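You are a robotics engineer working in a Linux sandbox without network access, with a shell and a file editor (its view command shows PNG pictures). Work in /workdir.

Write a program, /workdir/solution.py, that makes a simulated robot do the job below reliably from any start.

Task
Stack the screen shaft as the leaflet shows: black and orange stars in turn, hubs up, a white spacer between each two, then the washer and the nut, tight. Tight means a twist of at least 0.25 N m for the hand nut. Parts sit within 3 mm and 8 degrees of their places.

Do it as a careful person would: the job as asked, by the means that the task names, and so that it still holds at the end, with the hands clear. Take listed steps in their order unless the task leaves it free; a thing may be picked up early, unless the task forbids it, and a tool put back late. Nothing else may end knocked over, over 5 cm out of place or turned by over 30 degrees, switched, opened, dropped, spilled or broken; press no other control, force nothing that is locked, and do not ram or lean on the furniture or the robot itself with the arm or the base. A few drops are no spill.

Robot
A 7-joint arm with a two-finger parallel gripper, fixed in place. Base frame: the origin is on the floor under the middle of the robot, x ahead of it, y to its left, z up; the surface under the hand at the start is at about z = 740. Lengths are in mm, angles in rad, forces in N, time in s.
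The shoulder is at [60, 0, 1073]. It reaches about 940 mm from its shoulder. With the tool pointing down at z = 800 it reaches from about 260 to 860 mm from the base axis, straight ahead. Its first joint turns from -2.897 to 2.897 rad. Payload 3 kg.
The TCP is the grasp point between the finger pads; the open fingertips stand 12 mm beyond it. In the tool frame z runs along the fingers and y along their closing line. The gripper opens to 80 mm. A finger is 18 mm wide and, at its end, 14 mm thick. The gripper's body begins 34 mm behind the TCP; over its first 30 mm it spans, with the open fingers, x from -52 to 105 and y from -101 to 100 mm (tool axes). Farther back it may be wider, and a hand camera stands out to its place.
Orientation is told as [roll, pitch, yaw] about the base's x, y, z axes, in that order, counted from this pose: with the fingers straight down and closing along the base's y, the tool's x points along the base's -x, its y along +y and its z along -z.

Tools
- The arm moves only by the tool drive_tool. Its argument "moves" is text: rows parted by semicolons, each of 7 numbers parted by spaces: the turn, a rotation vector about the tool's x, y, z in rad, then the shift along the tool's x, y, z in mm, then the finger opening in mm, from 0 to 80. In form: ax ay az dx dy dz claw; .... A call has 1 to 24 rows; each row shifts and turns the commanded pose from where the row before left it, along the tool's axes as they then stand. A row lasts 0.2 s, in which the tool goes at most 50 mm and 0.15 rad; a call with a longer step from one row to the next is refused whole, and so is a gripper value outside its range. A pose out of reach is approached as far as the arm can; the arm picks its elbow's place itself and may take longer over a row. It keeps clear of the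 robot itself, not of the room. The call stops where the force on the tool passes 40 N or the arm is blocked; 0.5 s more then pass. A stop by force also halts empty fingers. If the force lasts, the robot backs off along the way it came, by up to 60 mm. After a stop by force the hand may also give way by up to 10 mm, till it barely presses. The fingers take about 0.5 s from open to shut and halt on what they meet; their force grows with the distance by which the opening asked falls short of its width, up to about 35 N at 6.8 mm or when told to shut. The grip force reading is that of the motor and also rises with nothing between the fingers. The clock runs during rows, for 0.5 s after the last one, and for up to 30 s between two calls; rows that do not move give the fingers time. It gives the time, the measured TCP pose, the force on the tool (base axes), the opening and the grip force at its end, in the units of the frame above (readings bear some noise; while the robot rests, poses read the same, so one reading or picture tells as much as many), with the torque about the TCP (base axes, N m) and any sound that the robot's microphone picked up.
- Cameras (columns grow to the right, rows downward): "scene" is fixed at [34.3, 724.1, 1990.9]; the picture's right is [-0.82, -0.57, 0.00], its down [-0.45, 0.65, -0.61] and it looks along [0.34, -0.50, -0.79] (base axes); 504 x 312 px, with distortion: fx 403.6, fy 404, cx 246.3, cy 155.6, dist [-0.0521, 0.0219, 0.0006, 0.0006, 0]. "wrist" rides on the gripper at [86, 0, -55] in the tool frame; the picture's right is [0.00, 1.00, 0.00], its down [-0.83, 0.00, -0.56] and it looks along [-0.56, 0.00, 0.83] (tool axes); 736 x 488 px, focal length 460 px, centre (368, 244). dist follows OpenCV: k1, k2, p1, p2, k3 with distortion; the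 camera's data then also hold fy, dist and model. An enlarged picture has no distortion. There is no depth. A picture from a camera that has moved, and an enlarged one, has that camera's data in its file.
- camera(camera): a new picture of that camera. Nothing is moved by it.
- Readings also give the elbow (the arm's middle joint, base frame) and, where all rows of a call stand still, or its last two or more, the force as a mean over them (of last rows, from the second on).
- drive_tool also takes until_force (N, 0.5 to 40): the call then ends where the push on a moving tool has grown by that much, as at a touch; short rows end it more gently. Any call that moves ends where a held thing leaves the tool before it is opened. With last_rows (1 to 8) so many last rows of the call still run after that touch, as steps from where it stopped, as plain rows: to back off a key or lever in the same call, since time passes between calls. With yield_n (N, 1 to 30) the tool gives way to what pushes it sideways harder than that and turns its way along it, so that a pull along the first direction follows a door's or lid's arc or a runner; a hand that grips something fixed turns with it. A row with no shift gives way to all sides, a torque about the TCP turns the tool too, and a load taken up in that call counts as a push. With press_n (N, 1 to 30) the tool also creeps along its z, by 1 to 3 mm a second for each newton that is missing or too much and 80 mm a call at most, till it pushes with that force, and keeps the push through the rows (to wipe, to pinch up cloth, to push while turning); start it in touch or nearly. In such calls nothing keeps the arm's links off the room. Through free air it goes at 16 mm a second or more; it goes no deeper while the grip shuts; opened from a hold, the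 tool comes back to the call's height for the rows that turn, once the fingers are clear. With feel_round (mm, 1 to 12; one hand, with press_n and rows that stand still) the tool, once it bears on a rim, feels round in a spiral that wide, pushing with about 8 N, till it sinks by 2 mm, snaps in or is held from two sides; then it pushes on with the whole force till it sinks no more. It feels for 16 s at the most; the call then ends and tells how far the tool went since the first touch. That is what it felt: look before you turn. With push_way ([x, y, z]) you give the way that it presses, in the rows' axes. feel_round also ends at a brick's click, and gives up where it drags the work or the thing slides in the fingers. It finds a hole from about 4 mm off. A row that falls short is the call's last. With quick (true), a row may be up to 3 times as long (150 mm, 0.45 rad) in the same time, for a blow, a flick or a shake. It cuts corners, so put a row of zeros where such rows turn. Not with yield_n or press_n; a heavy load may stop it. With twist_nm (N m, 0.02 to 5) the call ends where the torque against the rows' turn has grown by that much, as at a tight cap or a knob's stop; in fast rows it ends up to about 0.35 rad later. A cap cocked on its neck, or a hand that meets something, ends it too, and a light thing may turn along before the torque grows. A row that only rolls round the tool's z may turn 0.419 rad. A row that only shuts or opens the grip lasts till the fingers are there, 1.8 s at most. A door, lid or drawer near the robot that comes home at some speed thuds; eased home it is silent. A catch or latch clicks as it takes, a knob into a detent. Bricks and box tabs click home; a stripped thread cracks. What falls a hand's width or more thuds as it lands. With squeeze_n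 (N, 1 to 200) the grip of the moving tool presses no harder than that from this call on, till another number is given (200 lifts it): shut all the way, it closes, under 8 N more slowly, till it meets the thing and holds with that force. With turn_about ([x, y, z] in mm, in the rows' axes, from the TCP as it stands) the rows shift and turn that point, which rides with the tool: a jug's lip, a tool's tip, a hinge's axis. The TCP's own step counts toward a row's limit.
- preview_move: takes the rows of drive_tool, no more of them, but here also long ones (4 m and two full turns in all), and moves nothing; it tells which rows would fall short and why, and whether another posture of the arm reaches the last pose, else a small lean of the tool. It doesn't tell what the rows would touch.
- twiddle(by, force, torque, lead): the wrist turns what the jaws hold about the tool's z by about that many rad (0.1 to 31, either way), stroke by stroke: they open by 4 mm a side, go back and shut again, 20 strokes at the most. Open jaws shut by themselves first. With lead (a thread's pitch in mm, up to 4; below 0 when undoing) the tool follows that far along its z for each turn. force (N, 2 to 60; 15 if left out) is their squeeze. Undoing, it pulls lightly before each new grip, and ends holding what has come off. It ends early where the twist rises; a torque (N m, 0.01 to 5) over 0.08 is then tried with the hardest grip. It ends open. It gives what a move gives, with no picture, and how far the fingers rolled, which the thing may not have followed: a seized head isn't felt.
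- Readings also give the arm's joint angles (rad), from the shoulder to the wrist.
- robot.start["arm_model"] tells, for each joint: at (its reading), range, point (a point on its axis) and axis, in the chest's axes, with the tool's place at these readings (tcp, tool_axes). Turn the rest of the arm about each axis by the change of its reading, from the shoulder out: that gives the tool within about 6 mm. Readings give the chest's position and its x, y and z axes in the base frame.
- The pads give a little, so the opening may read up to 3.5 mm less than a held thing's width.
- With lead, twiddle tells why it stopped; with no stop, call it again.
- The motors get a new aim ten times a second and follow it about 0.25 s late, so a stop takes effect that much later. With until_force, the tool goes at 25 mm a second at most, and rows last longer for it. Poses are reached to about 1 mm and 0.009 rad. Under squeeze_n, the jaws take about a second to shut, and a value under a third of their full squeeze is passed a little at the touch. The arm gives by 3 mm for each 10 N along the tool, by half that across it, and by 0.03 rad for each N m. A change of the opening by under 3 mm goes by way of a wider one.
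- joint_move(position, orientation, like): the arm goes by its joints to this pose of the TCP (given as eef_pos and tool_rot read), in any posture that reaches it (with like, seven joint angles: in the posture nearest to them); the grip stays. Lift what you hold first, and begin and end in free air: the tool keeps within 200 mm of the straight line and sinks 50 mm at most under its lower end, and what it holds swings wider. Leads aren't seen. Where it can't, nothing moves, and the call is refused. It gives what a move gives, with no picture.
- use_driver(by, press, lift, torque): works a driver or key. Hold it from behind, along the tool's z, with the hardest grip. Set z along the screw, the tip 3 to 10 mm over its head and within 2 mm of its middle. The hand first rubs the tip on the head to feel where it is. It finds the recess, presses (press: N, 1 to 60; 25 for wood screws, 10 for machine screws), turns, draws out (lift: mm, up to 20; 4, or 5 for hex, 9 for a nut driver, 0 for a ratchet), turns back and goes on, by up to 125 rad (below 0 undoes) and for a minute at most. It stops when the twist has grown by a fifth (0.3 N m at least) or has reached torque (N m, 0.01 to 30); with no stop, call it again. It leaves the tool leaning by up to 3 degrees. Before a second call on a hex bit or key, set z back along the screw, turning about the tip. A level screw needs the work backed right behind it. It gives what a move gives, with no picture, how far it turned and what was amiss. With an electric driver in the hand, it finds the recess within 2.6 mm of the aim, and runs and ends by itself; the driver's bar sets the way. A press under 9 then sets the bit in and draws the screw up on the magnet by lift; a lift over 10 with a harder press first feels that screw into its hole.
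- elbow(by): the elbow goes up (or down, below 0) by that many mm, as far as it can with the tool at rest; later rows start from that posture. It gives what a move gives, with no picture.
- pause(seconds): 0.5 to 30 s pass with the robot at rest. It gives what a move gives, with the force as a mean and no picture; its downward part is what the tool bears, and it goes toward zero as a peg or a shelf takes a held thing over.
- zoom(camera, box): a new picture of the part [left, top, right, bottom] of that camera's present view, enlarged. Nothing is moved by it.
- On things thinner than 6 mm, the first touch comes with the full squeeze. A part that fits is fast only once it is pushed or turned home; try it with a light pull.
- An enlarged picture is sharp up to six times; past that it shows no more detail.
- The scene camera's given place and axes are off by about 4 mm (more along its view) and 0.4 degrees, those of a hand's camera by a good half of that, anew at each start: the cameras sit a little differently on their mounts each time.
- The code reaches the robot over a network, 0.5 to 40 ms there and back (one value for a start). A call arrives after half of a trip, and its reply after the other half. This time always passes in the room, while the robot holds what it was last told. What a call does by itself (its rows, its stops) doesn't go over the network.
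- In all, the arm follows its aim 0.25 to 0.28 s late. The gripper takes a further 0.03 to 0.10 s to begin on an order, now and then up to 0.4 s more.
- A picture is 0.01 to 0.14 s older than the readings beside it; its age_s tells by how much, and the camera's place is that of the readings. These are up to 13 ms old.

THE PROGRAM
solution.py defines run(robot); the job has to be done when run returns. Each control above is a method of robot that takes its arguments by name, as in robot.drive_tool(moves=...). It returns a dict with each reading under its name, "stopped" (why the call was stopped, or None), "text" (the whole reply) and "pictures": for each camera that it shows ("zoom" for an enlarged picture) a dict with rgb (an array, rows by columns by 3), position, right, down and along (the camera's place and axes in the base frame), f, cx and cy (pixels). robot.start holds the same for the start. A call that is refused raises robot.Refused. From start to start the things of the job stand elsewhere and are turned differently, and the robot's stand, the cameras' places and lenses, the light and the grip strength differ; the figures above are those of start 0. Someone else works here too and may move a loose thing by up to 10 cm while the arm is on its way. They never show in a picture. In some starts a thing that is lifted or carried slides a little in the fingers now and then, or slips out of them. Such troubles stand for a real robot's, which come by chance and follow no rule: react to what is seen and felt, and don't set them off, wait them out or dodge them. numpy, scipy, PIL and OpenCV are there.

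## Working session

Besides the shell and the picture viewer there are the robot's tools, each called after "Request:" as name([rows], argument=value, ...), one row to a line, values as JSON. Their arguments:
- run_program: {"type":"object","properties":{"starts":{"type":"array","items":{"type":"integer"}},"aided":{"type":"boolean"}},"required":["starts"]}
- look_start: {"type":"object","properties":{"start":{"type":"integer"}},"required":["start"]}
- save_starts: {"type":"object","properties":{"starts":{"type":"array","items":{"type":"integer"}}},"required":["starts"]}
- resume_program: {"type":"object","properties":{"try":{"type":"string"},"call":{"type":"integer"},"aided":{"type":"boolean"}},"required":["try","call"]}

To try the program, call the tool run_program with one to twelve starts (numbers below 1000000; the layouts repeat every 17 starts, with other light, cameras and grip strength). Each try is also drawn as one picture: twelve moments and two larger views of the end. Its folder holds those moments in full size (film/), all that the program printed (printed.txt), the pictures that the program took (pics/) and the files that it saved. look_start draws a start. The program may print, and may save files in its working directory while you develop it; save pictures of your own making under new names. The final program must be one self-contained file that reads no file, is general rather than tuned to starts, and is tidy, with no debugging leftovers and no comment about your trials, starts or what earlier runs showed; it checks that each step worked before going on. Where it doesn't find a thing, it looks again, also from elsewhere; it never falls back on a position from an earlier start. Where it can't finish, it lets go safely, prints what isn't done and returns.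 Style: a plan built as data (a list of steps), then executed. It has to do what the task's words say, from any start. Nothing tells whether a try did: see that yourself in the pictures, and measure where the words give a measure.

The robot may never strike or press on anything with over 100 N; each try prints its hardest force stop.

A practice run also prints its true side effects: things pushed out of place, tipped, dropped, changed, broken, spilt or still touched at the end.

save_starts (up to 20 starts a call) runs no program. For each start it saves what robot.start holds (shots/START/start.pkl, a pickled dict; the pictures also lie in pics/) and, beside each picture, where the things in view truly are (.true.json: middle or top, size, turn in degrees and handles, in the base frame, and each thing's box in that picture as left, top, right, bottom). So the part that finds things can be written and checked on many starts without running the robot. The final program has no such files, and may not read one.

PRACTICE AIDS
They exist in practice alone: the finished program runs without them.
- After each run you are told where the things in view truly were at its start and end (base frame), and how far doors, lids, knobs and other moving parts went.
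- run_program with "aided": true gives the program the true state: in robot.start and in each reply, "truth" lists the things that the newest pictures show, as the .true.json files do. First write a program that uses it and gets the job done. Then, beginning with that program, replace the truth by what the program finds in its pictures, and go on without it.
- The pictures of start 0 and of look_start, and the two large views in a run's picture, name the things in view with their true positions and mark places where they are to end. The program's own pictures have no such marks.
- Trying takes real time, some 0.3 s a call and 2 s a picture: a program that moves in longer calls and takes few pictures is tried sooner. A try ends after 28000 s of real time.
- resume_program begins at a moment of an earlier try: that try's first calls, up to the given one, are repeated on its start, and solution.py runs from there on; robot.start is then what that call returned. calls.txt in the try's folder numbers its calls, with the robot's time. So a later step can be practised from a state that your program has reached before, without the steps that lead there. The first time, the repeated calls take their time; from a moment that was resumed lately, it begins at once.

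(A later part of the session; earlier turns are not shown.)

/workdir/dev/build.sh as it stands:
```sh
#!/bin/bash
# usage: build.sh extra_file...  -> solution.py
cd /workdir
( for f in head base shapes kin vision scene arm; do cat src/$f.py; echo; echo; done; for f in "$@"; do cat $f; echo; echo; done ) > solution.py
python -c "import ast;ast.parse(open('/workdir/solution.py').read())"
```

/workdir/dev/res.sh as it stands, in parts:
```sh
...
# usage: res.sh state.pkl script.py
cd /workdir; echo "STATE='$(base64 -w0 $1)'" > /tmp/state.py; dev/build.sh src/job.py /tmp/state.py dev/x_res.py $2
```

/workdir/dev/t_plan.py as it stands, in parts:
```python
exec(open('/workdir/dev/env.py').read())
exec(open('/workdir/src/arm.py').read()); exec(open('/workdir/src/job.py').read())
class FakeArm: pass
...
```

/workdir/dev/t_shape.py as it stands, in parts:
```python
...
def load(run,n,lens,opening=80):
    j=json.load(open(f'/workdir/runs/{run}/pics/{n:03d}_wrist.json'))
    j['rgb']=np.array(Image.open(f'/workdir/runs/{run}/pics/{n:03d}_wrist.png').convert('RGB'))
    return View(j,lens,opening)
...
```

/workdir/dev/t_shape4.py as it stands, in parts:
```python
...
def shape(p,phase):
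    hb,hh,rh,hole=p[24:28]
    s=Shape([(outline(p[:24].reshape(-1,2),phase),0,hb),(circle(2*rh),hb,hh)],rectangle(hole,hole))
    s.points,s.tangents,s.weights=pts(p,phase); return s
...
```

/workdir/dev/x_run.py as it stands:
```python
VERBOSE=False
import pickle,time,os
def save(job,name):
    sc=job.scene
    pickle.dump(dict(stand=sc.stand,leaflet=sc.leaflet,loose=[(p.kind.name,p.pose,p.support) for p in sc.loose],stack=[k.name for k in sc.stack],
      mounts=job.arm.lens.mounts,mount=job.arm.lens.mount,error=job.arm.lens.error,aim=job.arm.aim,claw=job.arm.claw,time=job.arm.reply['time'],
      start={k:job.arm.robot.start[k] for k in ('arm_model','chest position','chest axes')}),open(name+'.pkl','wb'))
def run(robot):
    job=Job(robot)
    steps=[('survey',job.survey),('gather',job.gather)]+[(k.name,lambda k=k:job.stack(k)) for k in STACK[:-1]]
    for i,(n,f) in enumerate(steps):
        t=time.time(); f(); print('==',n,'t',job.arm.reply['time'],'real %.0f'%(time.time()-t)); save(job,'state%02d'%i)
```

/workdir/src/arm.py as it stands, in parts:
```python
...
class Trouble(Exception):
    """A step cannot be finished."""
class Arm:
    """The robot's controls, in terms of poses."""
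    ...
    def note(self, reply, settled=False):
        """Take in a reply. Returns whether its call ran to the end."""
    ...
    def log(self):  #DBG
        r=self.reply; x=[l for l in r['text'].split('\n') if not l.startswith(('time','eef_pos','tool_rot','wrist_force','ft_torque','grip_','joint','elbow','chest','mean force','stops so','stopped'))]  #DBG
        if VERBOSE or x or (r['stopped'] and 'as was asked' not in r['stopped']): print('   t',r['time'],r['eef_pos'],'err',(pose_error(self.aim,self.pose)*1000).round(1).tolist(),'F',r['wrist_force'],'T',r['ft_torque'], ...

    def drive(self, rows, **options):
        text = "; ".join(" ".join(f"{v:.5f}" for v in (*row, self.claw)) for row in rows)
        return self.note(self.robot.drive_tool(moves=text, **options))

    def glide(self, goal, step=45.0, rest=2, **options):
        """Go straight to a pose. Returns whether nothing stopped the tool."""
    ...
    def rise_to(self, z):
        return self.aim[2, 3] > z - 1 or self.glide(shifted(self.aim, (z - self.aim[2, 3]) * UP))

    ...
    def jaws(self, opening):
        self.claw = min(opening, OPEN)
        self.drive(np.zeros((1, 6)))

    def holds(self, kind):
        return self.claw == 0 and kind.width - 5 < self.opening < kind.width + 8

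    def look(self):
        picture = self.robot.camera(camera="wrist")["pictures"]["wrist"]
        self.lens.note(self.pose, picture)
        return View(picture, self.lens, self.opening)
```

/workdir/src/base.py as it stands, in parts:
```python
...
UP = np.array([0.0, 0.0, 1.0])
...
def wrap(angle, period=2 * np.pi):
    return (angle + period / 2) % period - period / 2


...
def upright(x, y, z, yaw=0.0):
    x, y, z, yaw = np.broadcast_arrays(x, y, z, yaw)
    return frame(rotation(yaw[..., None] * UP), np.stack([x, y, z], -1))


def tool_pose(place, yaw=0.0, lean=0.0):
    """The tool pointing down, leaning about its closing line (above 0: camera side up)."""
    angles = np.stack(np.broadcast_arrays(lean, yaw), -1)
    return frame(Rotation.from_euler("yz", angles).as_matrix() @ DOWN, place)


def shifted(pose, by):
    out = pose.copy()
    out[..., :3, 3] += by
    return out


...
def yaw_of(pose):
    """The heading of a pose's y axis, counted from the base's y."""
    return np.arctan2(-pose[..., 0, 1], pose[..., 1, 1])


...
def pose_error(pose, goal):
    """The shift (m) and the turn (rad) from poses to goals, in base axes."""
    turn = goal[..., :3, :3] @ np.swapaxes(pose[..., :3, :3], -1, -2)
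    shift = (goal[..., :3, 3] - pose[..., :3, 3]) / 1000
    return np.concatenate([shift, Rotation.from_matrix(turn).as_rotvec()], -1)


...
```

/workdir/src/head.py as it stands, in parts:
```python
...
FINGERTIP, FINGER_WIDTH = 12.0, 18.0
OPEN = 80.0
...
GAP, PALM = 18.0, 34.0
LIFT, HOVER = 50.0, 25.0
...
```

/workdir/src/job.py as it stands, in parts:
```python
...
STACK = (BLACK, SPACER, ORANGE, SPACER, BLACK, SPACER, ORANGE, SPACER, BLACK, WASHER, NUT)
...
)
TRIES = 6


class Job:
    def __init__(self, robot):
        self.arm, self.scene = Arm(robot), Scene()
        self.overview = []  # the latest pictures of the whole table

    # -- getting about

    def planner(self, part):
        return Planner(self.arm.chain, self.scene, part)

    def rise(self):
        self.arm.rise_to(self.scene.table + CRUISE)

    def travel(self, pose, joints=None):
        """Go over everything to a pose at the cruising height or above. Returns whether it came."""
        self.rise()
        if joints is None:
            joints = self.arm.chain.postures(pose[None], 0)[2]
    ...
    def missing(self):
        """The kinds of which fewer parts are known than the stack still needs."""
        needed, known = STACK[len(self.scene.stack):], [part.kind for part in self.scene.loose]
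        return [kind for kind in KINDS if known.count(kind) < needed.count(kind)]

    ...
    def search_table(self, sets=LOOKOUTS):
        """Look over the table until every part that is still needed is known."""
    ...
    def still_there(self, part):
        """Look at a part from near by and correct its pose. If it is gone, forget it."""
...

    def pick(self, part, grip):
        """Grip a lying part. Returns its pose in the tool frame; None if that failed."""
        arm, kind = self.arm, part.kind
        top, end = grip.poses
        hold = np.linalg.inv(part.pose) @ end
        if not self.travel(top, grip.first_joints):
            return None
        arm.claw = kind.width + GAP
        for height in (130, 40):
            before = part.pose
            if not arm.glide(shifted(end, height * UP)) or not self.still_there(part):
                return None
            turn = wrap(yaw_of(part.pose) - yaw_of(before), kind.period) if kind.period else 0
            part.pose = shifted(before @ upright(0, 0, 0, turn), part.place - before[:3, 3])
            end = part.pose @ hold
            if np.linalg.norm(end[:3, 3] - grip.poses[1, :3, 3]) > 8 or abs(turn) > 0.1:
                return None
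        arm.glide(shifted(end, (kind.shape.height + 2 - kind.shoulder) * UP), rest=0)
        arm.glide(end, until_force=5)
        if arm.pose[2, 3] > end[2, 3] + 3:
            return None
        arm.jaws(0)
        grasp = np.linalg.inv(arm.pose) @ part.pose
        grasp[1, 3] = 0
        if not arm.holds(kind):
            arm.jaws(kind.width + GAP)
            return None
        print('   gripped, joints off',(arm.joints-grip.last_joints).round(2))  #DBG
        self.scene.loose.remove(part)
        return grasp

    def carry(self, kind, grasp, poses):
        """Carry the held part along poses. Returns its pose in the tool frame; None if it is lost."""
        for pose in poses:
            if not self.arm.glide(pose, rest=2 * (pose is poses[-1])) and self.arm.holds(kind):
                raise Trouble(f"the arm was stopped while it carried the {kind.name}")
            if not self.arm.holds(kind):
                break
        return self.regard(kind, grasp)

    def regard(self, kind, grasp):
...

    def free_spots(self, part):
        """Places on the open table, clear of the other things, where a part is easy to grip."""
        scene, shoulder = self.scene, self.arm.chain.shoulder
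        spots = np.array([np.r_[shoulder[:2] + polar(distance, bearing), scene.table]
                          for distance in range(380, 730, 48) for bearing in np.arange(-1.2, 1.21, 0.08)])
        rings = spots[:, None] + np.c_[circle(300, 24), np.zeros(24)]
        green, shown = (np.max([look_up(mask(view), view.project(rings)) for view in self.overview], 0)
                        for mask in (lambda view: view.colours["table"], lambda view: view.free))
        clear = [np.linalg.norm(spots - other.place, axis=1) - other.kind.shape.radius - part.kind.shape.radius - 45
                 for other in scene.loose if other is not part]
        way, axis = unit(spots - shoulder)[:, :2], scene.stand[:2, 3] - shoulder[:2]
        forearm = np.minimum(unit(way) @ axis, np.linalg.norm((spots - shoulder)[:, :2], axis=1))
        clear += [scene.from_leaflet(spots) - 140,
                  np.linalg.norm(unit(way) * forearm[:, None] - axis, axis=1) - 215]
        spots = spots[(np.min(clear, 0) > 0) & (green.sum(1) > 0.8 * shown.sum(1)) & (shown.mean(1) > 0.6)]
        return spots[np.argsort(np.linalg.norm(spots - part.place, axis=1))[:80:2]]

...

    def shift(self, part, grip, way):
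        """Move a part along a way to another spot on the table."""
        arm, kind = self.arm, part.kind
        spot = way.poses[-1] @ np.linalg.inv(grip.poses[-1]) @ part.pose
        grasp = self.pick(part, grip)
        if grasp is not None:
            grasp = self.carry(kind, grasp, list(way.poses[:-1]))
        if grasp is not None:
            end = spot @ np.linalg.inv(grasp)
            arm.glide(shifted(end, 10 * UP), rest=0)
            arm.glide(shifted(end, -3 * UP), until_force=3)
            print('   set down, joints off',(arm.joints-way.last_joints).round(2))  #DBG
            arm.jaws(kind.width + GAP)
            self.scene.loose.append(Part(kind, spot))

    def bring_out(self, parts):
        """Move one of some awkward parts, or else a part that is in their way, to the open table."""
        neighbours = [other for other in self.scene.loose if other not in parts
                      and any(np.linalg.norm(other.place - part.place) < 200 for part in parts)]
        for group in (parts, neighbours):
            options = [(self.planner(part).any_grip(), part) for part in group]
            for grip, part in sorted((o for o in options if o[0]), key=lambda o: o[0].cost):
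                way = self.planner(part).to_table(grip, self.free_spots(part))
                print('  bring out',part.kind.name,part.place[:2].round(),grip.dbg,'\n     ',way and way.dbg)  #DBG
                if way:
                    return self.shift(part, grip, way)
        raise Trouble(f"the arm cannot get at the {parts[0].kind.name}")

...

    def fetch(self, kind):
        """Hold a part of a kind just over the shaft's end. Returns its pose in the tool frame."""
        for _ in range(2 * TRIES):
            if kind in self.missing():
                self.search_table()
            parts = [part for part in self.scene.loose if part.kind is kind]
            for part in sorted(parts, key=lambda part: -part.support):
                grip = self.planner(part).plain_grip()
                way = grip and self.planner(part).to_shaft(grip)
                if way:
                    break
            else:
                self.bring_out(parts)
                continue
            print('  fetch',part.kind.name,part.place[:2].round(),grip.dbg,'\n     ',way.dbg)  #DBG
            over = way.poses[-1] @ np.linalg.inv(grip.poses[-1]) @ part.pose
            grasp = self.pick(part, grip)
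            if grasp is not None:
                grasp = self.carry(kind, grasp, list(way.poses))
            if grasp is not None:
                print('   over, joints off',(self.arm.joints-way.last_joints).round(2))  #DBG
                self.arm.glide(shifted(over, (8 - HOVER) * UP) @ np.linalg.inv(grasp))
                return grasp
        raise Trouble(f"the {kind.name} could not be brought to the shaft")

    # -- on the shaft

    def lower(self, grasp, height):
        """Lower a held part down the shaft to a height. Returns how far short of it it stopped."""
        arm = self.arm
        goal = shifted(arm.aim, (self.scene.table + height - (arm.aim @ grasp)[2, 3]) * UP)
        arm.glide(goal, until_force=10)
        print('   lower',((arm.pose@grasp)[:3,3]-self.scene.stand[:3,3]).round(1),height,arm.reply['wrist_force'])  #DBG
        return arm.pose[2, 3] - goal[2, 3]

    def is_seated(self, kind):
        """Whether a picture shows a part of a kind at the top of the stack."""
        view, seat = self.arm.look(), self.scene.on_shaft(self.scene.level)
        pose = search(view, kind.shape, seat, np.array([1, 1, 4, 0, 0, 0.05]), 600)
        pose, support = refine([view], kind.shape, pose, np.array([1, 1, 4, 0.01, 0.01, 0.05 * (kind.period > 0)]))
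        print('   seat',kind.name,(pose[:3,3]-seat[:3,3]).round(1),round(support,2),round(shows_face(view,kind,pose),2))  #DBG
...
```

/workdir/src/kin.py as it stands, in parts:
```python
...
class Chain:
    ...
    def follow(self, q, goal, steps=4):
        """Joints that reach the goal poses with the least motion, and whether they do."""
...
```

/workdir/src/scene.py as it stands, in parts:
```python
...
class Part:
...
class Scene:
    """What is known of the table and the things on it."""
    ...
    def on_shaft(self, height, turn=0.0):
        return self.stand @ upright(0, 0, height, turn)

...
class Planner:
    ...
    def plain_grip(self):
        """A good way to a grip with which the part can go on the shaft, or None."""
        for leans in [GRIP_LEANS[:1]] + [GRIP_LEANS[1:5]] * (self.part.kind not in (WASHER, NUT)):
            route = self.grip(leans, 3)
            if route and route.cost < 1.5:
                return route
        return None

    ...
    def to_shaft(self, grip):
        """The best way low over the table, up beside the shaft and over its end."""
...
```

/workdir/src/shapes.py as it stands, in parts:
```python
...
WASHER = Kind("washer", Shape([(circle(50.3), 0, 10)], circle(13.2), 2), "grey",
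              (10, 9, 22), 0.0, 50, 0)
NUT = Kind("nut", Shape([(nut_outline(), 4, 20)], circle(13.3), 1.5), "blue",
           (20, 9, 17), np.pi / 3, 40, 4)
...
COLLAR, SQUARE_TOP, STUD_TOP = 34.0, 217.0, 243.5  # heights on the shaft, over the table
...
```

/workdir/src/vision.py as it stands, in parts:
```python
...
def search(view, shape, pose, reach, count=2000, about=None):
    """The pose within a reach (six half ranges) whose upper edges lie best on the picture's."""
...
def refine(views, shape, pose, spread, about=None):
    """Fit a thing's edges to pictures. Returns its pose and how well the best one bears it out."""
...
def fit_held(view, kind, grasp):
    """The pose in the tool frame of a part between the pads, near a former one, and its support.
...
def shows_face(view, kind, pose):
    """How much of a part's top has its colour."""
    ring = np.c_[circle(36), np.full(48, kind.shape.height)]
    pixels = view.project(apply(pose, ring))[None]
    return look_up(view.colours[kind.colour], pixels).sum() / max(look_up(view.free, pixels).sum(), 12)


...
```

```bash
cd /workdir; python - <<'E'
s=open('src/job.py').read()
s=s.replace('''TRIES = 6


class Job:
    def __init__(self, robot):
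        self.arm, self.scene = Arm(robot), Scene()
        self.overview = []  # the latest pictures of the whole table
''','''TRIES = 6
PITCH = 1.75                   # of the stud's thread
TIGHT, TIGHTEN = 0.25, 0.42    # N m: the twist that counts as tight, and the one aimed at


@dataclass
class Load:
    """A part in the fingers."""
    kind: Kind
    grasp: np.ndarray  # its pose in the tool frame
    origin: np.ndarray  # its pose where it lay
    trail: list        # the tool poses passed since


class Job:
    def __init__(self, robot):
        self.arm, self.scene = Arm(robot), Scene()
        self.overview = []  # the first pictures of the whole table
        self.load = None
''')
a=s.index('    def pick(self'); b=s.index('    def free_spots')
s=s[:a]+'''    def pick(self, part, grip):
        """Grip a lying part. Returns whether it is held."""
        arm, kind = self.arm, part.kind
        top, end = grip.poses
        hold = np.linalg.inv(part.pose) @ end
        if not self.travel(top, grip.first_joints):
            return False
        arm.claw = kind.width + GAP
        for height in (130, 40):
            before = part.pose
            if not arm.glide(shifted(end, height * UP)) or not self.still_there(part):
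                return False
            turn = wrap(yaw_of(part.pose) - yaw_of(before), kind.period) if kind.period else 0
            part.pose = shifted(before @ upright(0, 0, 0, turn), part.place - before[:3, 3])
            end = part.pose @ hold
            if np.linalg.norm(end[:3, 3] - grip.poses[1, :3, 3]) > 8 or abs(turn) > 0.1:
                return False
        arm.glide(shifted(end, (kind.shape.height + 2 - kind.shoulder) * UP), rest=0)
        arm.glide(end, until_force=5)
        if arm.pose[2, 3] > end[2, 3] + 3:
            print('   pick stopped high',(arm.pose[:3,3]-end[:3,3]).round(1))  #DBG
            return False
        arm.jaws(0)
        grasp = np.linalg.inv(arm.pose) @ part.pose
        grasp[1, 3] = 0
        if not arm.holds(kind):
            print('   pick missed',arm.opening)  #DBG
            arm.jaws(kind.width + GAP)
            return False
        self.scene.loose.remove(part)
        self.load = Load(kind, grasp, part.pose, [])
        return True

    def carry(self, poses):
        """Carry the load along tool poses and look at it. Returns whether it is still held."""
        for k, pose in enumerate(poses, 1):
            came = self.arm.glide(pose, rest=2 * (k == len(poses)))
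            if not self.still_held():
                return False
            if not came:
                raise Trouble(f"the arm was stopped while it carried the {self.load.kind.name}")
            self.load.trail.append(pose)
        return self.regard()

    def still_held(self):
        if self.load and not self.arm.holds(self.load.kind):
            print(f"The {self.load.kind.name} slipped from the fingers.")
            r=self.arm.reply; print("   SLIP",r["time"],r["eef_pos"],r["grip_width"],r["grip_force"],r["stopped"],'leg',len(self.load.trail))  #DBG
            self.let_go()
        return self.load is not None

    def regard(self):
        """See how the load lies in the fingers. Returns whether it is still held."""
        if not self.still_held():
            return False
        seen, support = fit_held(self.arm.look(), self.load.kind, self.load.grasp)
        d=pose_error(self.load.grasp,seen); (abs(d[:3]).max()>0.002 or support<0.7) and print('   held',self.load.kind.name,(1000*d[:3]).round(1),np.degrees(d[3:]).round(1),round(support,2),self.arm.opening)  #DBG
        if support > 0.4:
            self.load.grasp = seen
        return True

    def let_go(self):
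        self.arm.jaws(self.load.kind.width + GAP)
        self.load = None

    def set_down(self, spot):
        """Set the load down on the table, from above a spot."""
        end = spot @ np.linalg.inv(self.load.grasp)
        self.arm.glide(shifted(end, 10 * UP), rest=0)
        self.arm.glide(shifted(end, -3 * UP), until_force=3)
        self.scene.loose.append(Part(self.load.kind, spot))
        self.let_go()

    def put_back(self):
        """Take the load back along its way and set it down where it lay."""
        trail, self.load.trail = self.load.trail[::-1], []
        if self.carry(trail):
            self.set_down(self.load.origin)

'''+s[b:]
a=s.index('    def shift(self'); b=s.index('    def bring_out')
s=s[:a]+'''    def shift(self, part, grip, way):
        """Move a part along a way to another spot on the table."""
        spot = way.poses[-1] @ np.linalg.inv(grip.poses[-1]) @ part.pose
        if self.pick(part, grip) and self.carry(way.poses[:-1]):
            self.set_down(spot)

'''+s[b:]
a=s.index('    def fetch(self')
s=s[:a]+'''    def fetch(self, kind):
        """Try to bring a part of a kind over the shaft. Returns the pose that it is to have there."""
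        if kind in self.missing():
            self.search_table()
        parts = [part for part in self.scene.loose if part.kind is kind]
        for part in sorted(parts, key=lambda part: -part.support):
            grip = self.planner(part).plain_grip()
            way = grip and self.planner(part).to_shaft(grip)
            if way:
                VERBOSE and print('  fetch',part.kind.name,part.place[:2].round(),grip.dbg,'\\n     ',way.dbg)  #DBG
                over = way.poses[-1] @ np.linalg.inv(grip.poses[-1]) @ part.pose
                return over if self.pick(part, grip) and self.carry(way.poses) else None
        self.bring_out(parts)
        return None

    # -- on the shaft

    def lower(self, height):
        """Lower the load to a height over the table, or till it touches. Returns its height then."""
        arm, grasp, table = self.arm, self.load.grasp, self.scene.table
        arm.glide(shifted(arm.aim, (table + height - (arm.aim @ grasp)[2, 3]) * UP), until_force=6)
        return (arm.pose @ grasp)[2, 3] - table

    def thread(self, over):
        """Thread the load on the shaft, as far down as the hand can follow. Returns whether it is on."""
        arm, kind = self.arm, self.load.kind
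        entered = {NUT: STUD_TOP - 2.5, WASHER: STUD_TOP - 11}.get(kind, SQUARE_TOP - 11)
        give, feel = dict(press_n=6, yield_n=2), dict(press_n=8, feel_round=3)
        for helps in ((give, give), (give, give), (give, feel)):
            arm.glide(shifted(over, (8 - HOVER) * UP) @ np.linalg.inv(self.load.grasp))
            under_tool = arm.aim[2, 3] - (arm.aim @ self.load.grasp)[2, 3]
            goal = max(self.scene.level, STUD_TOP - PALM + 4 - under_tool)
            for way in (None, *helps):
                if way:
                    arm.press(**way)
                height = self.lower(goal)
                (way or height>max(entered,goal+3)) and print('   thread',kind.name,way,((arm.pose@self.load.grasp)[:3,3]-self.scene.stand[:3,3]).round(1),round(goal),arm.reply['wrist_force'])  #DBG
                if not self.still_held():
                    return False
                if height < max(entered, goal + 3):
                    return True
            arm.rise_to(over[2, 3] + under_tool)
            if not self.regard():
                return False
        self.put_back()
        return False

    def height_on_shaft(self, kind, height, reach):
        """The height at which a picture shows a part on the shaft, within a reach of one; or None."""
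        view, turn = self.arm.look(), np.pi / 6 if kind is NUT else 0.08 * (kind.period > 0)
        pose = search(view, kind.shape, self.scene.on_shaft(height), np.array([1, 1, reach, 0, 0, turn]), 3000)
        pose, support = refine([view], kind.shape, pose, np.array([1, 1, 4, 0.01, 0.01, turn / 4]))
        print('   seat',kind.name,(pose[:3,3]-self.scene.on_shaft(self.scene.level)[:3,3]).round(1),round(support,2),round(shows_face(view,kind,pose),2))  #DBG
        return pose if support > 0.45 and shows_face(view, kind, pose) > 0.35 else None

    def is_seated(self, kind):
        """Whether a part of a kind is seen to lie on top of the stack."""
        self.arm.rise_to(self.scene.table + STUD_TOP + 60)
        pose = self.height_on_shaft(kind, self.scene.level, 4)
        return pose is not None and abs(pose[2, 3] - self.scene.table - self.scene.level) < 6

    def hand_over_shaft(self):
        return np.linalg.norm(self.arm.pose[:2, 3] - self.scene.stand[:2, 3]) < 40

    def stack(self, kind):
        """Thread a part on the shaft and let it settle on the stack."""
        for _ in range(2 * TRIES):
            over = self.fetch(kind)
            if over is not None and self.thread(over):
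                self.let_go()
            if self.hand_over_shaft() and self.is_seated(kind):
                self.scene.stack.append(kind)
                return
        raise Trouble(f"the {kind.name} could not be put on the shaft")

    def start_nut(self):
        """Set the nut on the stud and give it a first turn."""
        for _ in range(2 * TRIES):
            over = self.fetch(NUT)
            if over is not None and self.thread(over):
                self.load = None
                self.arm.twiddle(2 * np.pi)
            if self.hand_over_shaft() and self.height_on_shaft(NUT, STUD_TOP - 8, 8) is not None:
                return
        raise Trouble("the nut could not be set on the stud")

    def straddle_nut(self):
        """Bring the open fingers upright beside the nut on the stud. Returns the nut's height."""
        arm, scene = self.arm, self.scene
        arm.jaws(NUT.width + 24)
        for _ in range(TRIES):
            nut = self.height_on_shaft(NUT, STUD_TOP - 8, 8)
            if nut is not None:
                height, yaw = nut[2, 3] - scene.table, yaw_of(arm.pose)
                place = scene.on_shaft(height + NUT.shoulder + 2 + FINGERTIP)[:3, 3]
                arm.glide(tool_pose(place, yaw + wrap(yaw_of(nut) - yaw, NUT.period)), until_force=8)
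                return height
            arm.rise_to(arm.aim[2, 3] + 12)
        raise Trouble("the nut is not seen on the stud")

    def tighten_nut(self):
        """Screw the nut down on the washer until it holds the twist."""
        for _ in range(2 * TRIES):
            gap = self.straddle_nut() - self.scene.level
            if not self.arm.twiddle(min(15, 2 * np.pi * (max(gap, 0) / PITCH + 1))):
                continue
            gap, twist = self.straddle_nut() - self.scene.level, self.arm.twist(TIGHTEN)
            self.arm.jaws(NUT.width + 24)
            print(f"The nut holds {twist:.2f} N m, {gap:.1f} mm from its place.")
            if gap > 3:
                raise Trouble("the nut is stuck before it reaches the washer")
            if twist > TIGHT + 0.1:
                self.scene.stack.append(NUT)
                return
        raise Trouble("the nut does not get tight")

    def withdraw(self):
        """Set down whatever is held, open the fingers and lift the hand clear."""
        if self.load:
            self.put_back()
        self.rise()
        self.arm.jaws(OPEN)
'''
open('src/job.py','w').write(s)
s=open('src/arm.py').read()
s=s.replace('''    def holds(self''','''    def press(self, **options):
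        """Press downwards for a moment, giving way."""
        self.drive(np.zeros((6, 6)), push_way=(-UP @ self.aim[:3, :3]).round(3).tolist(), **options)
        self.aim = self.pose

    def twiddle(self, angle):
        """Screw on what the fingers hold. Returns whether the twist rose."""
        self.note(self.robot.twiddle(by=angle, force=15, torque=TIGHTEN, lead=PITCH), settled=True)
        self.claw = self.opening
        return "twist" in (self.reply["stopped"] or "")

    def twist(self, torque):
        """Grip and turn clockwise in small steps till a torque is felt. Returns the last one felt."""
        self.jaws(0)
        for _ in range(16):
            self.drive([(0, 0, 0.007, 0, 0, 0)] + [(0,) * 6] * 2)
            print('   twist',self.reply['ft_torque'][2],end='')  #DBG
            if self.reply["ft_torque"][2] > torque:
                break
        self.aim = self.pose
        return self.reply["ft_torque"][2]

    def holds(self''')
open('src/arm.py','w').write(s)
s=open('dev/x_run.py').read()
s=s[:s.index('def run')]+'''def run(robot):
    job=Job(robot)
    steps=[('survey',job.survey),('gather',job.gather)]+[(k.name,lambda k=k:job.stack(k)) for k in STACK[:-1]]+[('start nut',job.start_nut),('tighten',job.tighten_nut)]
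    log=[]
    try:
        for i,(n,f) in enumerate(steps):
            t=time.time(); f(); log.append('%s %.0f'%(n[:2],time.time()-t)); save(job,'state%02d'%i)
    except Trouble as e:
        save(job,'trouble'); print('TROUBLE',n,e,job.arm.reply['time'])
    job.withdraw(); print('real',*log)
'''
open('dev/x_run.py','w').write(s)
E
sed -i "s/^        print('   look',part.kind.name.*#DBG/        (support<0.7 or abs(pose[:2,3]-part.place[:2]).max()>3) and print('   look',part.kind.name,(pose[:2,3]-part.place[:2]).round(1),round(support,2),self.arm.reply['time'])  #DBG/" src/job.py
sed -i "s/^                print('  bring out'.*#DBG/                print('  bring out',part.kind.name,part.place[:2].round(),grip.dbg.split(' q ')[0],way and way.poses[-1,:2,3].round())  #DBG/" src/job.py
sed -i "s/^        print('   seat',kind.name\(.*\)#DBG/        (support<0.6 or kind is NUT or shows_face(view,kind,pose)<0.5 or abs(pose[2,3]-self.scene.table-self.scene.level)>3) and print('   seat',kind.name\1#DBG/" src/job.py
grep -n "'stops so'" src/arm.py | cut -c1-80; sed -i "s/'stops so','stopped'))/'stops so','stopped','fingers rolled','strokes'))/" src/arm.py
dev/build.sh src/job.py dev/x_run.py
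```

```text
27:        r=self.reply; x=[l for l in r['text'].split('\n') if not l.startswith
```

Request:
run_program(starts=[0,1,3,4])

```text
start 0: the program ran to its end; ended at 360 s after 238 calls; force stops 0; side effects: none; picture: runs/025_start0/film.png
truly, at the start (base frame, mm): screen star middle [501.0, 127.0, 752.0], turned -73.0 degrees; star spacer middle [750.0, -174.0, 748.0], turned -60.0 degrees; screen star middle [514.0, -230.0, 752.0], turned -83.0 degrees; star spacer middle [667.0, -204.0, 748.0], turned -134.0 degrees; screen star middle [494.0, -434.0, 752.0], turned -90.0 degrees; star spacer middle [658.0, -349.0, 748.0], turned -57.0 degrees; screen star middle [533.0, 317.0, 752.0], turned -76.0 degrees; star spacer middle [787.0, -429.0, 748.0], turned -121.0 degrees; screen star middle [710.0, 180.0, 752.0], turned -40.0 degrees; end washer middle [721.0, -68.0, 745.0], turned -63.0 degrees; hand nut middle [763.0, 312.0, 750.0], turned -85.0 degrees
truly, at the end (base frame, mm): screen star middle [501.0, 127.0, 752.0], turned -73.0 degrees; screen star middle [589.0, -50.0, 906.0], turned -89.0 degrees; screen star middle [590.0, -50.0, 786.0], turned -90.0 degrees; screen star middle [590.0, -50.0, 826.0], turned -90.0 degrees; star spacer middle [590.0, -50.0, 926.0], turned -91.0 degrees; screen star middle [590.0, -50.0, 866.0], turned -90.0 degrees; hand nut middle [763.0, 312.0, 750.0], turned -85.0 degrees
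   calib n 56 mad 0.06 max 4.2 [-0.4  0.3  0.1  0.2]
stand [590.31 -49.75 739.84] 0.54 lens [-0.4  0.9 -3.2] bl 0.83 bl 0.90 bl 0.90 or 0.94 or 0.95 sp 0.99 sp 0.99 sp 0.99 sp 0.99 nu 0.96 wa 0.82
  bring out washer [722. -67.] room 1.27 slack 0.60 swing 0 cost 1.10 yaw 0.17 lean 0.45 [ 330. -558.]
   held washer [-1.  -0.1  2.3] [-0.1 -4.1  0. ] 0.9 47.9
  bring out spacer [ 751. -174.] room 1.45 slack 0.75 swing 1 cost 1.13 yaw 0.00 lean 0.15 [ 363. -367.]
   look spacer [-1.9 15.9] 0.0 77.5
  bring out spacer [ 771. -109.] room 0.99 slack 0.82 swing 0 cost 4.44 yaw 0.24 lean 0.00 [667. 380.]
   t 132.8 [589.3, -48.1, 954.8] err [-0.9, 1.6, 1.5, 0.0, -2.0, 1.2] F [-0.2, 0.6, -0.2] T [-0.01, 0.04, 0.03] w 63.9 None ['heard: thud']
   t 190.0 [590.7, -48.0, 955.3] err [-0.7, -0.2, 2.0, 2.0, -4.6, -2.6] F [0.1, -0.5, -0.2] T [0.0, 0.0, 0.0] w 63.5 None ['heard: thud']
   t 217.2 [589.1, -50.2, 955.1] err [0.6, 0.5, 1.8, 4.1, -2.2, 0.9] F [0.1, -0.2, 0.2] T [0.0, -0.02, 0.06] w 61.7 None ['heard: thud']
   held black star [ 1.3 -0.   4.7] [-0.  -0.   0.8] 0.93 44.3
   held spacer [-1.1 -0.2  2.1] [ 0.  -0.   0.5] 0.98 43.1
   thread spacer None [-9.00e-01  1.00e-01  2.12e+02] 195 [0.7, -1.0, -0.1]
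   thread spacer {'press_n': 6, 'yield_n': 2} [ -1.    0.4 195.4] 195 [-2.7, 1.9, 1.0]
   seat spacer [-0.2  0.9 -0.2] 0.83 0.25
TROUBLE spacer not found: spacer 357.7
real su 102 ga 112 bl 31 sp 37 or 43 sp 41 bl 41 sp 38 or 39

start 1: the program ran to its end; ended at 638 s after 313 calls; force stops 1, the hardest at 40 N; side effects: none; picture: runs/025_start1/film.png
truly, at the start (base frame, mm): screen star middle [420.0, 165.0, 752.0], turned -85.0 degrees; star spacer middle [729.0, -102.0, 748.0], turned -57.0 degrees; screen star middle [540.0, -190.0, 752.0], turned -55.0 degrees; star spacer middle [679.0, -221.0, 748.0], turned -101.0 degrees; screen star middle [469.0, -373.0, 752.0], turned -102.0 degrees; star spacer middle [699.0, -300.0, 748.0], turned -161.0 degrees; screen star middle [478.0, 374.0, 752.0], turned -83.0 degrees; star spacer middle [623.0, -392.0, 748.0], turned -116.0 degrees; screen star middle [701.0, 249.0, 752.0], turned -11.0 degrees; end washer middle [735.0, 66.0, 745.0], turned -94.0 degrees; hand nut middle [798.0, 364.0, 750.0], turned -93.0 degrees
truly, at the end (base frame, mm): screen star middle [590.0, 0.0, 945.0], turned -91.0 degrees; screen star middle [590.0, 0.0, 905.0], turned -1.0 degrees; screen star middle [590.0, 0.0, 786.0], turned -89.0 degrees; screen star middle [590.0, -1.0, 826.0], turned -90.0 degrees; screen star middle [590.0, 0.0, 865.0], turned 0.0 degrees; end washer middle [589.0, 0.0, 962.0], turned -95.0 degrees; hand nut middle [590.0, 0.0, 977.0], turned -158.0 degrees; leaflet middle [881.0, -91.0, 873.0], turned -92.0 degrees
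 0.90 bl 0.91 or 0.95 or 0.96 sp 0.99 sp 0.99 sp 0.99 sp 0.99 wa 0.85 nu 0.96
  bring out washer [735.  66.] room 1.21 slack 0.88 swing 2 cost 0.34 yaw -0.00 lean 0.00 [598. 472.]
  bring out nut [799. 364.] room 4.63 slack 0.47 swing 0 cost 0.97 yaw -2.67 lean 0.30 [333. 390.]
  bring out spacer [ 729. -102.] room 1.35 slack 0.41 swing 0 cost 2.21 yaw -2.56 lean 0.80 [ 395. -256.]
   t 152.6 [591.3, 0.7, 952.3] err [1.0, 0.6, -1.1, -3.7, 3.4, 4.8] F [0.8, 0.5, -0.2] T [0.0, 0.01, 0.0] w 63.5 None ['heard: thud']
   t 179.1 [589.0, -0.0, 952.5] err [0.8, -0.0, -0.9, -3.9, -6.0, -0.4] F [0.9, -0.9, -0.6] T [-0.01, 0.0, -0.02] w 62.1 None ['heard: thud']
   held orange star [0.6 0.1 4.5] [-0. -0. -1.] 0.94 44.6
   thread orange star None [  1.8   1.1 214.4] 181 [-2.1, 0.2, 1.2]
   thread orange star {'press_n': 6, 'yield_n': 2} [  0.4   1.2 180.7] 181 [0.1, -0.4, -1.2]
   t 208.9 [590.6, 1.9, 953.0] err [-0.4, 0.2, -0.4, 0.0, 0.0, 0.0] F [0.6, -0.6, -1.0] T [0.01, -0.01, 0.01] w 64.3 None ['heard: thud']
   thread spacer None [ -0.3  -0.7 213.3] 202 [1.4, 1.1, -0.2]
   thread spacer {'press_n': 6, 'yield_n': 2} [ 7.000e-01 -1.000e-01  2.016e+02] 202 [1.2, 0.4, -0.1]
   thread spacer None [ 1.000e-01 -1.000e+00  2.136e+02] 198 [0.7, 0.5, 0.4]
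   thread spacer {'press_n': 6, 'yield_n': 2} [ 8.000e-01 -1.000e-01  1.955e+02] 198 [2.8, 2.5, 0.6]
   t 306.4 [540.5, -189.3, 765.2] err [0.0, 0.0, 0.0, 0.0, 0.0, 0.0] F [-1.3, -0.7, 0.9] T [0.03, 0.0, 0.0] w 49.3 stopped in row 1: the force on the tool passed its limit at 40 N (the readings are from after the stop); the commanded pose is now the measured one []
   thread orange star None [  1.6  -0.9 214.6] 188 [-0.4, 0.5, 0.2]
   thread orange star {'press_n': 6, 'yield_n': 2} [3.000e-01 1.000e-01 1.891e+02] 188 [-0.1, 0.1, -0.6]
   thread spacer None [-2.000e-01 -1.300e+00  2.135e+02] 200 [0.2, 0.5, 1.3]
   thread spacer {'press_n': 6, 'yield_n': 2} [  0.5  -0.6 200. ] 200 [2.4, 1.5, 0.6]
   seat nut [-0.2  0.3  9.2] 0.96 1.0
   seat nut [-0.3  0.3  9.3] 0.96 1.0
   seat nut [-0.2 -0.7  5. ] 0.91 1.0
   seat nut [-0.1 -0.3  0.7] 0.86 1.0
   t 627.4 [590.1, -0.3, 986.5] err [0.0, 0.0, 0.0, 0.0, 0.0, 0.0] F [-0.2, -0.7, 0.3] T [0.01, 0.0, 0.02] w 60.7 the twist at the wrist rose to the torque asked for []
   seat nut [-0.8  0.3  0. ] 0.93 1.0
   twist 0.27   twist 0.34   twist 0.55The nut holds 0.55 N m, 0.0 mm from its place.
real su 101 ga 125 bl 37 sp 37 or 44 sp 43 bl 40 sp 44 or 44 sp 42 bl 40 wa 37 st 65 ti 243

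start 3: the program ran to its end; ended at 738 s after 386 calls; force stops 0; side effects: none; picture: runs/025_start3/film.png
truly, at the start (base frame, mm): screen star middle [484.0, 96.0, 752.0], turned -77.0 degrees; star spacer middle [768.0, -83.0, 748.0], turned -1.0 degrees; screen star middle [590.0, -240.0, 752.0], turned -55.0 degrees; star spacer middle [806.0, -198.0, 748.0], turned -125.0 degrees; screen star middle [519.0, -433.0, 752.0], turned -125.0 degrees; star spacer middle [781.0, -295.0, 748.0], turned -79.0 degrees; screen star middle [474.0, 326.0, 752.0], turned -93.0 degrees; star spacer middle [864.0, -342.0, 748.0], turned -115.0 degrees; screen star middle [753.0, 182.0, 752.0], turned -43.0 degrees; end washer middle [811.0, 32.0, 745.0], turned -58.0 degrees; hand nut middle [802.0, 360.0, 750.0], turned 13.0 degrees
truly, at the end (base frame, mm): screen star middle [640.0, -50.0, 945.0], turned -92.0 degrees; screen star middle [640.0, -50.0, 826.0], turned 0.0 degrees; screen star middle [640.0, -50.0, 786.0], turned -90.0 degrees; screen star middle [640.0, -50.0, 905.0], turned 178.0 degrees; screen star middle [640.0, -50.0, 866.0], turned -91.0 degrees; end washer middle [640.0, -49.0, 962.0], turned -57.0 degrees; hand nut middle [640.0, -50.0, 977.0], turned -33.0 degrees; leaflet middle [968.0, -59.0, 873.0], turned -89.0 degrees
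ing 0 cost 0.04 yaw -0.00 lean 0.00 [695. 331.]
  bring out nut [803. 360.] room 4.61 slack 0.57 swing 0 cost 0.95 yaw -2.92 lean 0.30 [634. 428.]
  bring out spacer [ 806. -198.] room 1.15 slack 0.50 swing 4 cost 1.13 yaw 0.45 lean -0.13 [ 695. -330.]
  bring out spacer [769. -83.] room 0.82 slack 0.74 swing 0 cost 3.09 yaw -1.75 lean 0.72 [ 389. -343.]
  bring out spacer [ 864. -343.] room 1.11 slack 0.23 swing 3 cost 3.18 yaw 3.07 lean 0.60 [ 374. -534.]
   t 203.7 [639.9, -50.4, 951.1] err [-0.3, 0.2, -2.2, 1.3, -1.5, 1.7] F [0.3, 0.1, -0.1] T [-0.04, 0.0, -0.02] w 64.2 None ['heard: thud']
   thread spacer None [  1.    0.5 213.1] 201 [-1.8, -2.1, 0.5]
   thread spacer {'press_n': 6, 'yield_n': 2} [6.000e-01 1.000e-01 2.015e+02] 201 [0.6, -0.6, -0.6]
   t 232.4 [641.3, -49.8, 953.5] err [0.3, -0.4, 0.2, 0.0, 0.0, 0.0] F [0.3, -0.2, 0.1] T [-0.01, 0.0, -0.02] w 61.9 None ['heard: thud']
   look orange star [5.4 9.9] 0.16 243.3
   t 272.3 [640.0, -48.9, 952.6] err [-0.4, 1.1, -0.7, -2.0, 0.3, -3.4] F [0.4, -1.0, -0.1] T [-0.01, 0.0, 0.01] w 63.9 None ['heard: thud']
   thread orange star None [-1.900e+00  2.000e-01  2.132e+02] 187 [0.5, 0.8, -0.7]
   thread orange star {'press_n': 6, 'yield_n': 2} [-1.000e-01 -1.000e-01  1.887e+02] 187 [2.0, 2.8, 1.4]
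   held spacer [1.3 0.2 2.5] [-0.   0.   1.1] 0.92 42.3
   thread spacer None [  0.7   1.4 213.4] 197 [-2.3, -0.6, 0.9]
   thread spacer {'press_n': 6, 'yield_n': 2} [  0.5   0.6 196.3] 197 [-3.3, 0.3, 1.2]
The black star slipped from the fingers.
   SLIP 431.5 [483.4, 97.0, 815.2] 35.9 0.1 None leg 0
   t 484.1 [641.4, 158.3, 886.6] err [0.0, 0.0, 0.0, 0.0, 0.0, 0.0] F [-0.4, -0.3, 6.2] T [-0.02, -0.05, 0.0] w 0.2 stopped in row 4: the held thing left the tool; the commanded pose is now the measured one []
The washer slipped from the fingers.
   SLIP 484.1 [641.4, 158.3, 886.6] 0.2 24.9 stopped in row 4: the held thing left the tool; the commanded pose is now the measured one leg 3
   seat nut [-0.7 -0.3  9.5] 0.9 1.0
   seat nut [-0.7 -0.4  9.5] 0.9 1.0
   seat nut [ 0.2 -0.3  5.1] 0.93 1.0
   seat nut [-0. -0.  1.] 0.93 1.0
   t 726.0 [639.8, -50.9, 986.7] err [0.0, 0.0, 0.0, 0.0, 0.0, 0.0] F [-0.3, 0.3, 0.7] T [-0.02, 0.0, -0.02] w 60.2 the twist at the wrist rose to the torque asked for []
   seat nut [-0.6 -0.1  0.7] 0.95 1.0
   twist 0.24   twist 0.3   twist 0.58The nut holds 0.58 N m, 0.7 mm from its place.
real su 100 ga 189 bl 40 sp 37 or 55 sp 38 bl 38 sp 39 or 42 sp 42 bl 68 wa 64 st 65 ti 217

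start 4: the program ran to its end; ended at 734 s after 335 calls; force stops 0; side effects: none; picture: runs/025_start4/film.png
truly, at the start (base frame, mm): screen star middle [528.0, 70.0, 752.0], turned 54.0 degrees; star spacer middle [835.0, -89.0, 748.0], turned 132.0 degrees; screen star middle [629.0, -190.0, 752.0], turned -107.0 degrees; star spacer middle [865.0, -189.0, 748.0], turned -116.0 degrees; screen star middle [662.0, -384.0, 752.0], turned 96.0 degrees; star spacer middle [800.0, -291.0, 748.0], turned -31.0 degrees; screen star middle [608.0, 382.0, 752.0], turned -76.0 degrees; star spacer middle [781.0, -413.0, 748.0], turned -58.0 degrees; screen star middle [810.0, 249.0, 752.0], turned -6.0 degrees; end washer middle [857.0, 11.0, 745.0], turned -2.0 degrees; hand nut middle [733.0, 417.0, 750.0], turned -104.0 degrees
truly, at the end (base frame, mm): screen star middle [690.0, 0.0, 945.0], turned -2.0 degrees; screen star middle [690.0, 0.0, 905.0], turned -92.0 degrees; screen star middle [690.0, 0.0, 866.0], turned 89.0 degrees; screen star middle [690.0, 0.0, 826.0], turned -90.0 degrees; screen star middle [690.0, 0.0, 786.0], turned -1.0 degrees; end washer middle [689.0, -1.0, 962.0], turned -3.0 degrees; hand nut middle [690.0, 0.0, 977.0], turned 169.0 degrees; leaflet middle [1019.0, -18.0, 873.0], turned -91.0 degrees
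   calib n 50 mad 0.07 max 0.9 [-0.1 -0.2 -0.   0. ]
stand [6.9022e+02 1.5000e-01 7.3980e+02] 0.91 lens [0.  1.3 1.2] bl 0.84 bl 0.85 or 0.91 or 0.92 sp 0.98 sp 0.98 sp 0.98 sp 0.98 nu 0.94 bl 0.82 wa 0.73
  bring out nut [733. 418.] room 4.00 slack 0.48 swing 0 cost 0.60 yaw 1.33 lean -0.13 [675. 260.]
   look nut [0.3 0.7] 0.68 58.6
  bring out spacer [ 866. -189.] room 1.20 slack 0.60 swing 3 cost 1.75 yaw 2.86 lean 0.60 [ 526. -409.]
  bring out spacer [836. -89.] room 1.41 slack 0.35 swing 2 cost 1.76 yaw -2.23 lean 0.60 [ 504. -278.]
  bring out washer [858.  12.] room 0.82 slack 0.31 swing 8 cost 4.23 yaw 2.44 lean 0.60 [525. 242.]
   t 194.9 [690.6, 0.5, 952.9] err [0.7, 0.2, -0.4, -1.4, 1.9, -2.9] F [-0.3, 0.0, 0.8] T [0.0, -0.01, 0.02] w 64.1 None ['heard: thud']
   seat black star [-0.1 -0.3 -0.5] 0.56 0.99
   thread spacer None [  0.9   0.6 213.5] 200 [0.0, -0.3, -0.6]
   thread spacer {'press_n': 6, 'yield_n': 2} [  0.5   0.5 200.8] 200 [-0.2, 0.5, -0.3]
   t 226.8 [690.9, 1.8, 953.9] err [-0.1, 0.2, 0.6, 0.0, 0.0, -1.0] F [-0.4, -1.4, -0.3] T [0.02, -0.01, -0.01] w 61.4 None ['heard: thud']
   seat spacer [ 0.3 -1.1  3.3] 0.65 0.65
   t 255.8 [689.1, -0.6, 953.6] err [-0.9, -0.9, 0.3, 2.5, 1.2, 1.8] F [-0.5, 0.0, 0.6] T [0.01, 0.0, -0.03] w 64.3 None ['heard: thud']
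   seat spacer [-0.  -0.1  1.6] 0.63 0.35
   thread orange star None [  0.9  -0.6 213.4] 188 [-0.6, 0.0, -0.4]
   thread orange star {'press_n': 6, 'yield_n': 2} [  0.7  -0.3 188.4] 188 [-0.8, 1.0, -0.6]
   look spacer [-13.3  -1.8] 0.0 382.1
   thread nut None [  1.1   0.  242.9] 228 [-0.5, -0.1, -0.3]
   thread nut {'press_n': 6, 'yield_n': 2} [  0.4  -0.  239. ] 228 [-0.2, 1.2, 0.0]
   seat nut [-0.1 -0.   9.4] 0.83 1.0
   seat nut [-0.1 -0.   9.4] 0.83 1.0
   seat nut [-0.6  0.2  5.4] 0.88 1.0
   seat nut [-0.5 -0.1  1.1] 0.89 1.0
   t 718.9 [689.7, -0.1, 987.4] err [0.0, 0.0, 0.0, 0.0, 0.0, 0.0] F [0.0, 0.1, -0.1] T [0.01, -0.03, -0.02] w 60.1 the twist at the wrist rose to the torque asked for []
   seat nut [-1.3  0.5 -0.2] 0.84 1.0
   twist 0.0   twist 0.17   twist 0.14   twist 0.22   twist 0.24   twist 0.43The nut holds 0.43 N m, -0.2 mm from its place.
real su 96 ga 172 bl 46 sp 45 or 41 sp 39 bl 39 sp 48 or 43 sp 51 bl 40 wa 37 st 64 ti 303
```

```bash
cd /workdir; ls runs/025_start0/pics | grep png | tail -16 | tr '\n' ' '; grep -n "camera" runs/025_start0/calls.txt | tail -16 | tr '\n' ';'; echo; awk '$2>300 && $2<312' runs/025_start1/calls.txt | tr '\n' ';'; ls runs/025_start1/pics | grep png | tr '\n' ' ' | cut -c1-1500; cat dev/mont.py
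```

```text
222_wrist.png 227_wrist.png 229_wrist.png 239_wrist.png 246_wrist.png 250_wrist.png 252_wrist.png 254_wrist.png 256_wrist.png 258_wrist.png 260_wrist.png 262_wrist.png 264_wrist.png 267_wrist.png 269_wrist.png 271_wrist.png 192:192 298.6 s camera;196:196 307.5 s camera;198:198 309.1 s camera;207:207 320.3 s camera;214:214 329.5 s camera;217:217 335.3 s camera;219:219 337.0 s camera;221:221 339.8 s camera;223:223 343.0 s camera;225:225 344.7 s camera;227:227 346.5 s camera;229:229 348.0 s camera;231:231 351.9 s camera;233:233 353.9 s camera;235:235 355.8 s camera;237:237 357.7 s camera;
191 301.7 s drive_tool;192 301.7 s camera;193 303.3 s drive_tool;194 303.3 s camera;195 304.1 s drive_tool;196 305.6 s drive_tool;197 306.4 s drive_tool;198 307.4 s drive_tool;199 308.1 s drive_tool;200 310.2 s drive_tool;201 311.8 s drive_tool;000_scene.png 000_wrist.png 002_wrist.png 004_wrist.png 007_wrist.png 010_wrist.png 012_wrist.png 015_wrist.png 019_wrist.png 021_wrist.png 031_wrist.png 040_wrist.png 042_wrist.png 051_wrist.png 061_wrist.png 063_wrist.png 073_wrist.png 081_wrist.png 084_wrist.png 094_wrist.png 100_wrist.png 105_wrist.png 107_wrist.png 117_wrist.png 123_wrist.png 127_wrist.png 130_wrist.png 140_wrist.png 147_wrist.png 152_wrist.png 154_wrist.png 164_wrist.png 172_wrist.png 176_wrist.png 178_wrist.png 188_wrist.png 194_wrist.png 198_wrist.png 200_wrist.png 210_wrist.png 217_wrist.png 222_wrist.png 224_wrist.png 233_wrist.png 241_wrist.png 246_wrist.png 248_wrist.png 257_wrist.png 265_wrist.png 269_wrist.png 271_wrist.png 281_wrist.png 286_wrist.png 291_wrist.png 293_wrist.png 302_wrist.png 307_wrist.png 312_wrist.png 314_wrist.png 323_wrist.png 328_wrist.png 330_wrist.png 335_wrist.png 340_wrist.png 345_wrist.png 
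import pickle,cv2,numpy as np,json
for cam,n in (('scene',3),('wrist',3)):
    ims=[]
    for i in range(17):
        s=pickle.load(open(f'shots/{i}/start.pkl','rb'))
        im=s['pictures'][cam]['rgb'][:,:,::-1].copy()
        cv2.putText(im,str(i),(5,25),0,0.8,(0,255,255),2)
        ims.append(im)
    ims.append(np.zeros_like(ims[0]))
    for h in range(2):
        m=np.vstack([np.hstack(ims[h*9+r*3:h*9+r*3+3]) for r in range(3)])
        cv2.imwrite(f'dev/m_{cam}{h}.png',m)
for i in range(17):
    s=pickle.load(open(f'shots/{i}/start.pkl','rb'))
    t=json.load(open(f'shots/{i}/pics/000_scene.true.json'))
    print(i,s['eef_pos'],s['chest position'],s['pictures']['scene']['position'],s['pictures']['wrist']['f'],s['pictures']['wrist']['position']-s['eef_pos'], s['pictures']['wrist']['along'])
    print('   ',[(x['name'].split()[-1][:3],*[int(v) for v in x['centre']],int(x['yaw']),int(x['size'][0])) for x in sorted(t['things'],key=lambda x:x['name'])])
```

```bash
cd /workdir; cat > dev/show.py <<'E'
import sys,cv2,numpy as np
# usage: show.py run:n run:n ...  -> /tmp/s.png
ims=[]
for a in sys.argv[1:]:
    r,n=a.split(':'); im=cv2.imread(f'/workdir/runs/{r}/pics/{int(n):03d}_wrist.png'); cv2.putText(im,a,(5,25),0,0.8,(0,255,255),2); ims.append(im)
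c=2 if len(ims)<=4 else 3
while len(ims)%c: ims.append(ims[0]*0)
m=np.vstack([np.hstack(ims[i:i+c]) for i in range(0,len(ims),c)]); s=min(1,1200/m.shape[1])
cv2.imwrite('/tmp/s.png',cv2.resize(m,None,fx=s,fy=s,interpolation=cv2.INTER_AREA))
E
python dev/show.py 025_start0:246 025_start1:224
```

```text
(no output)
```

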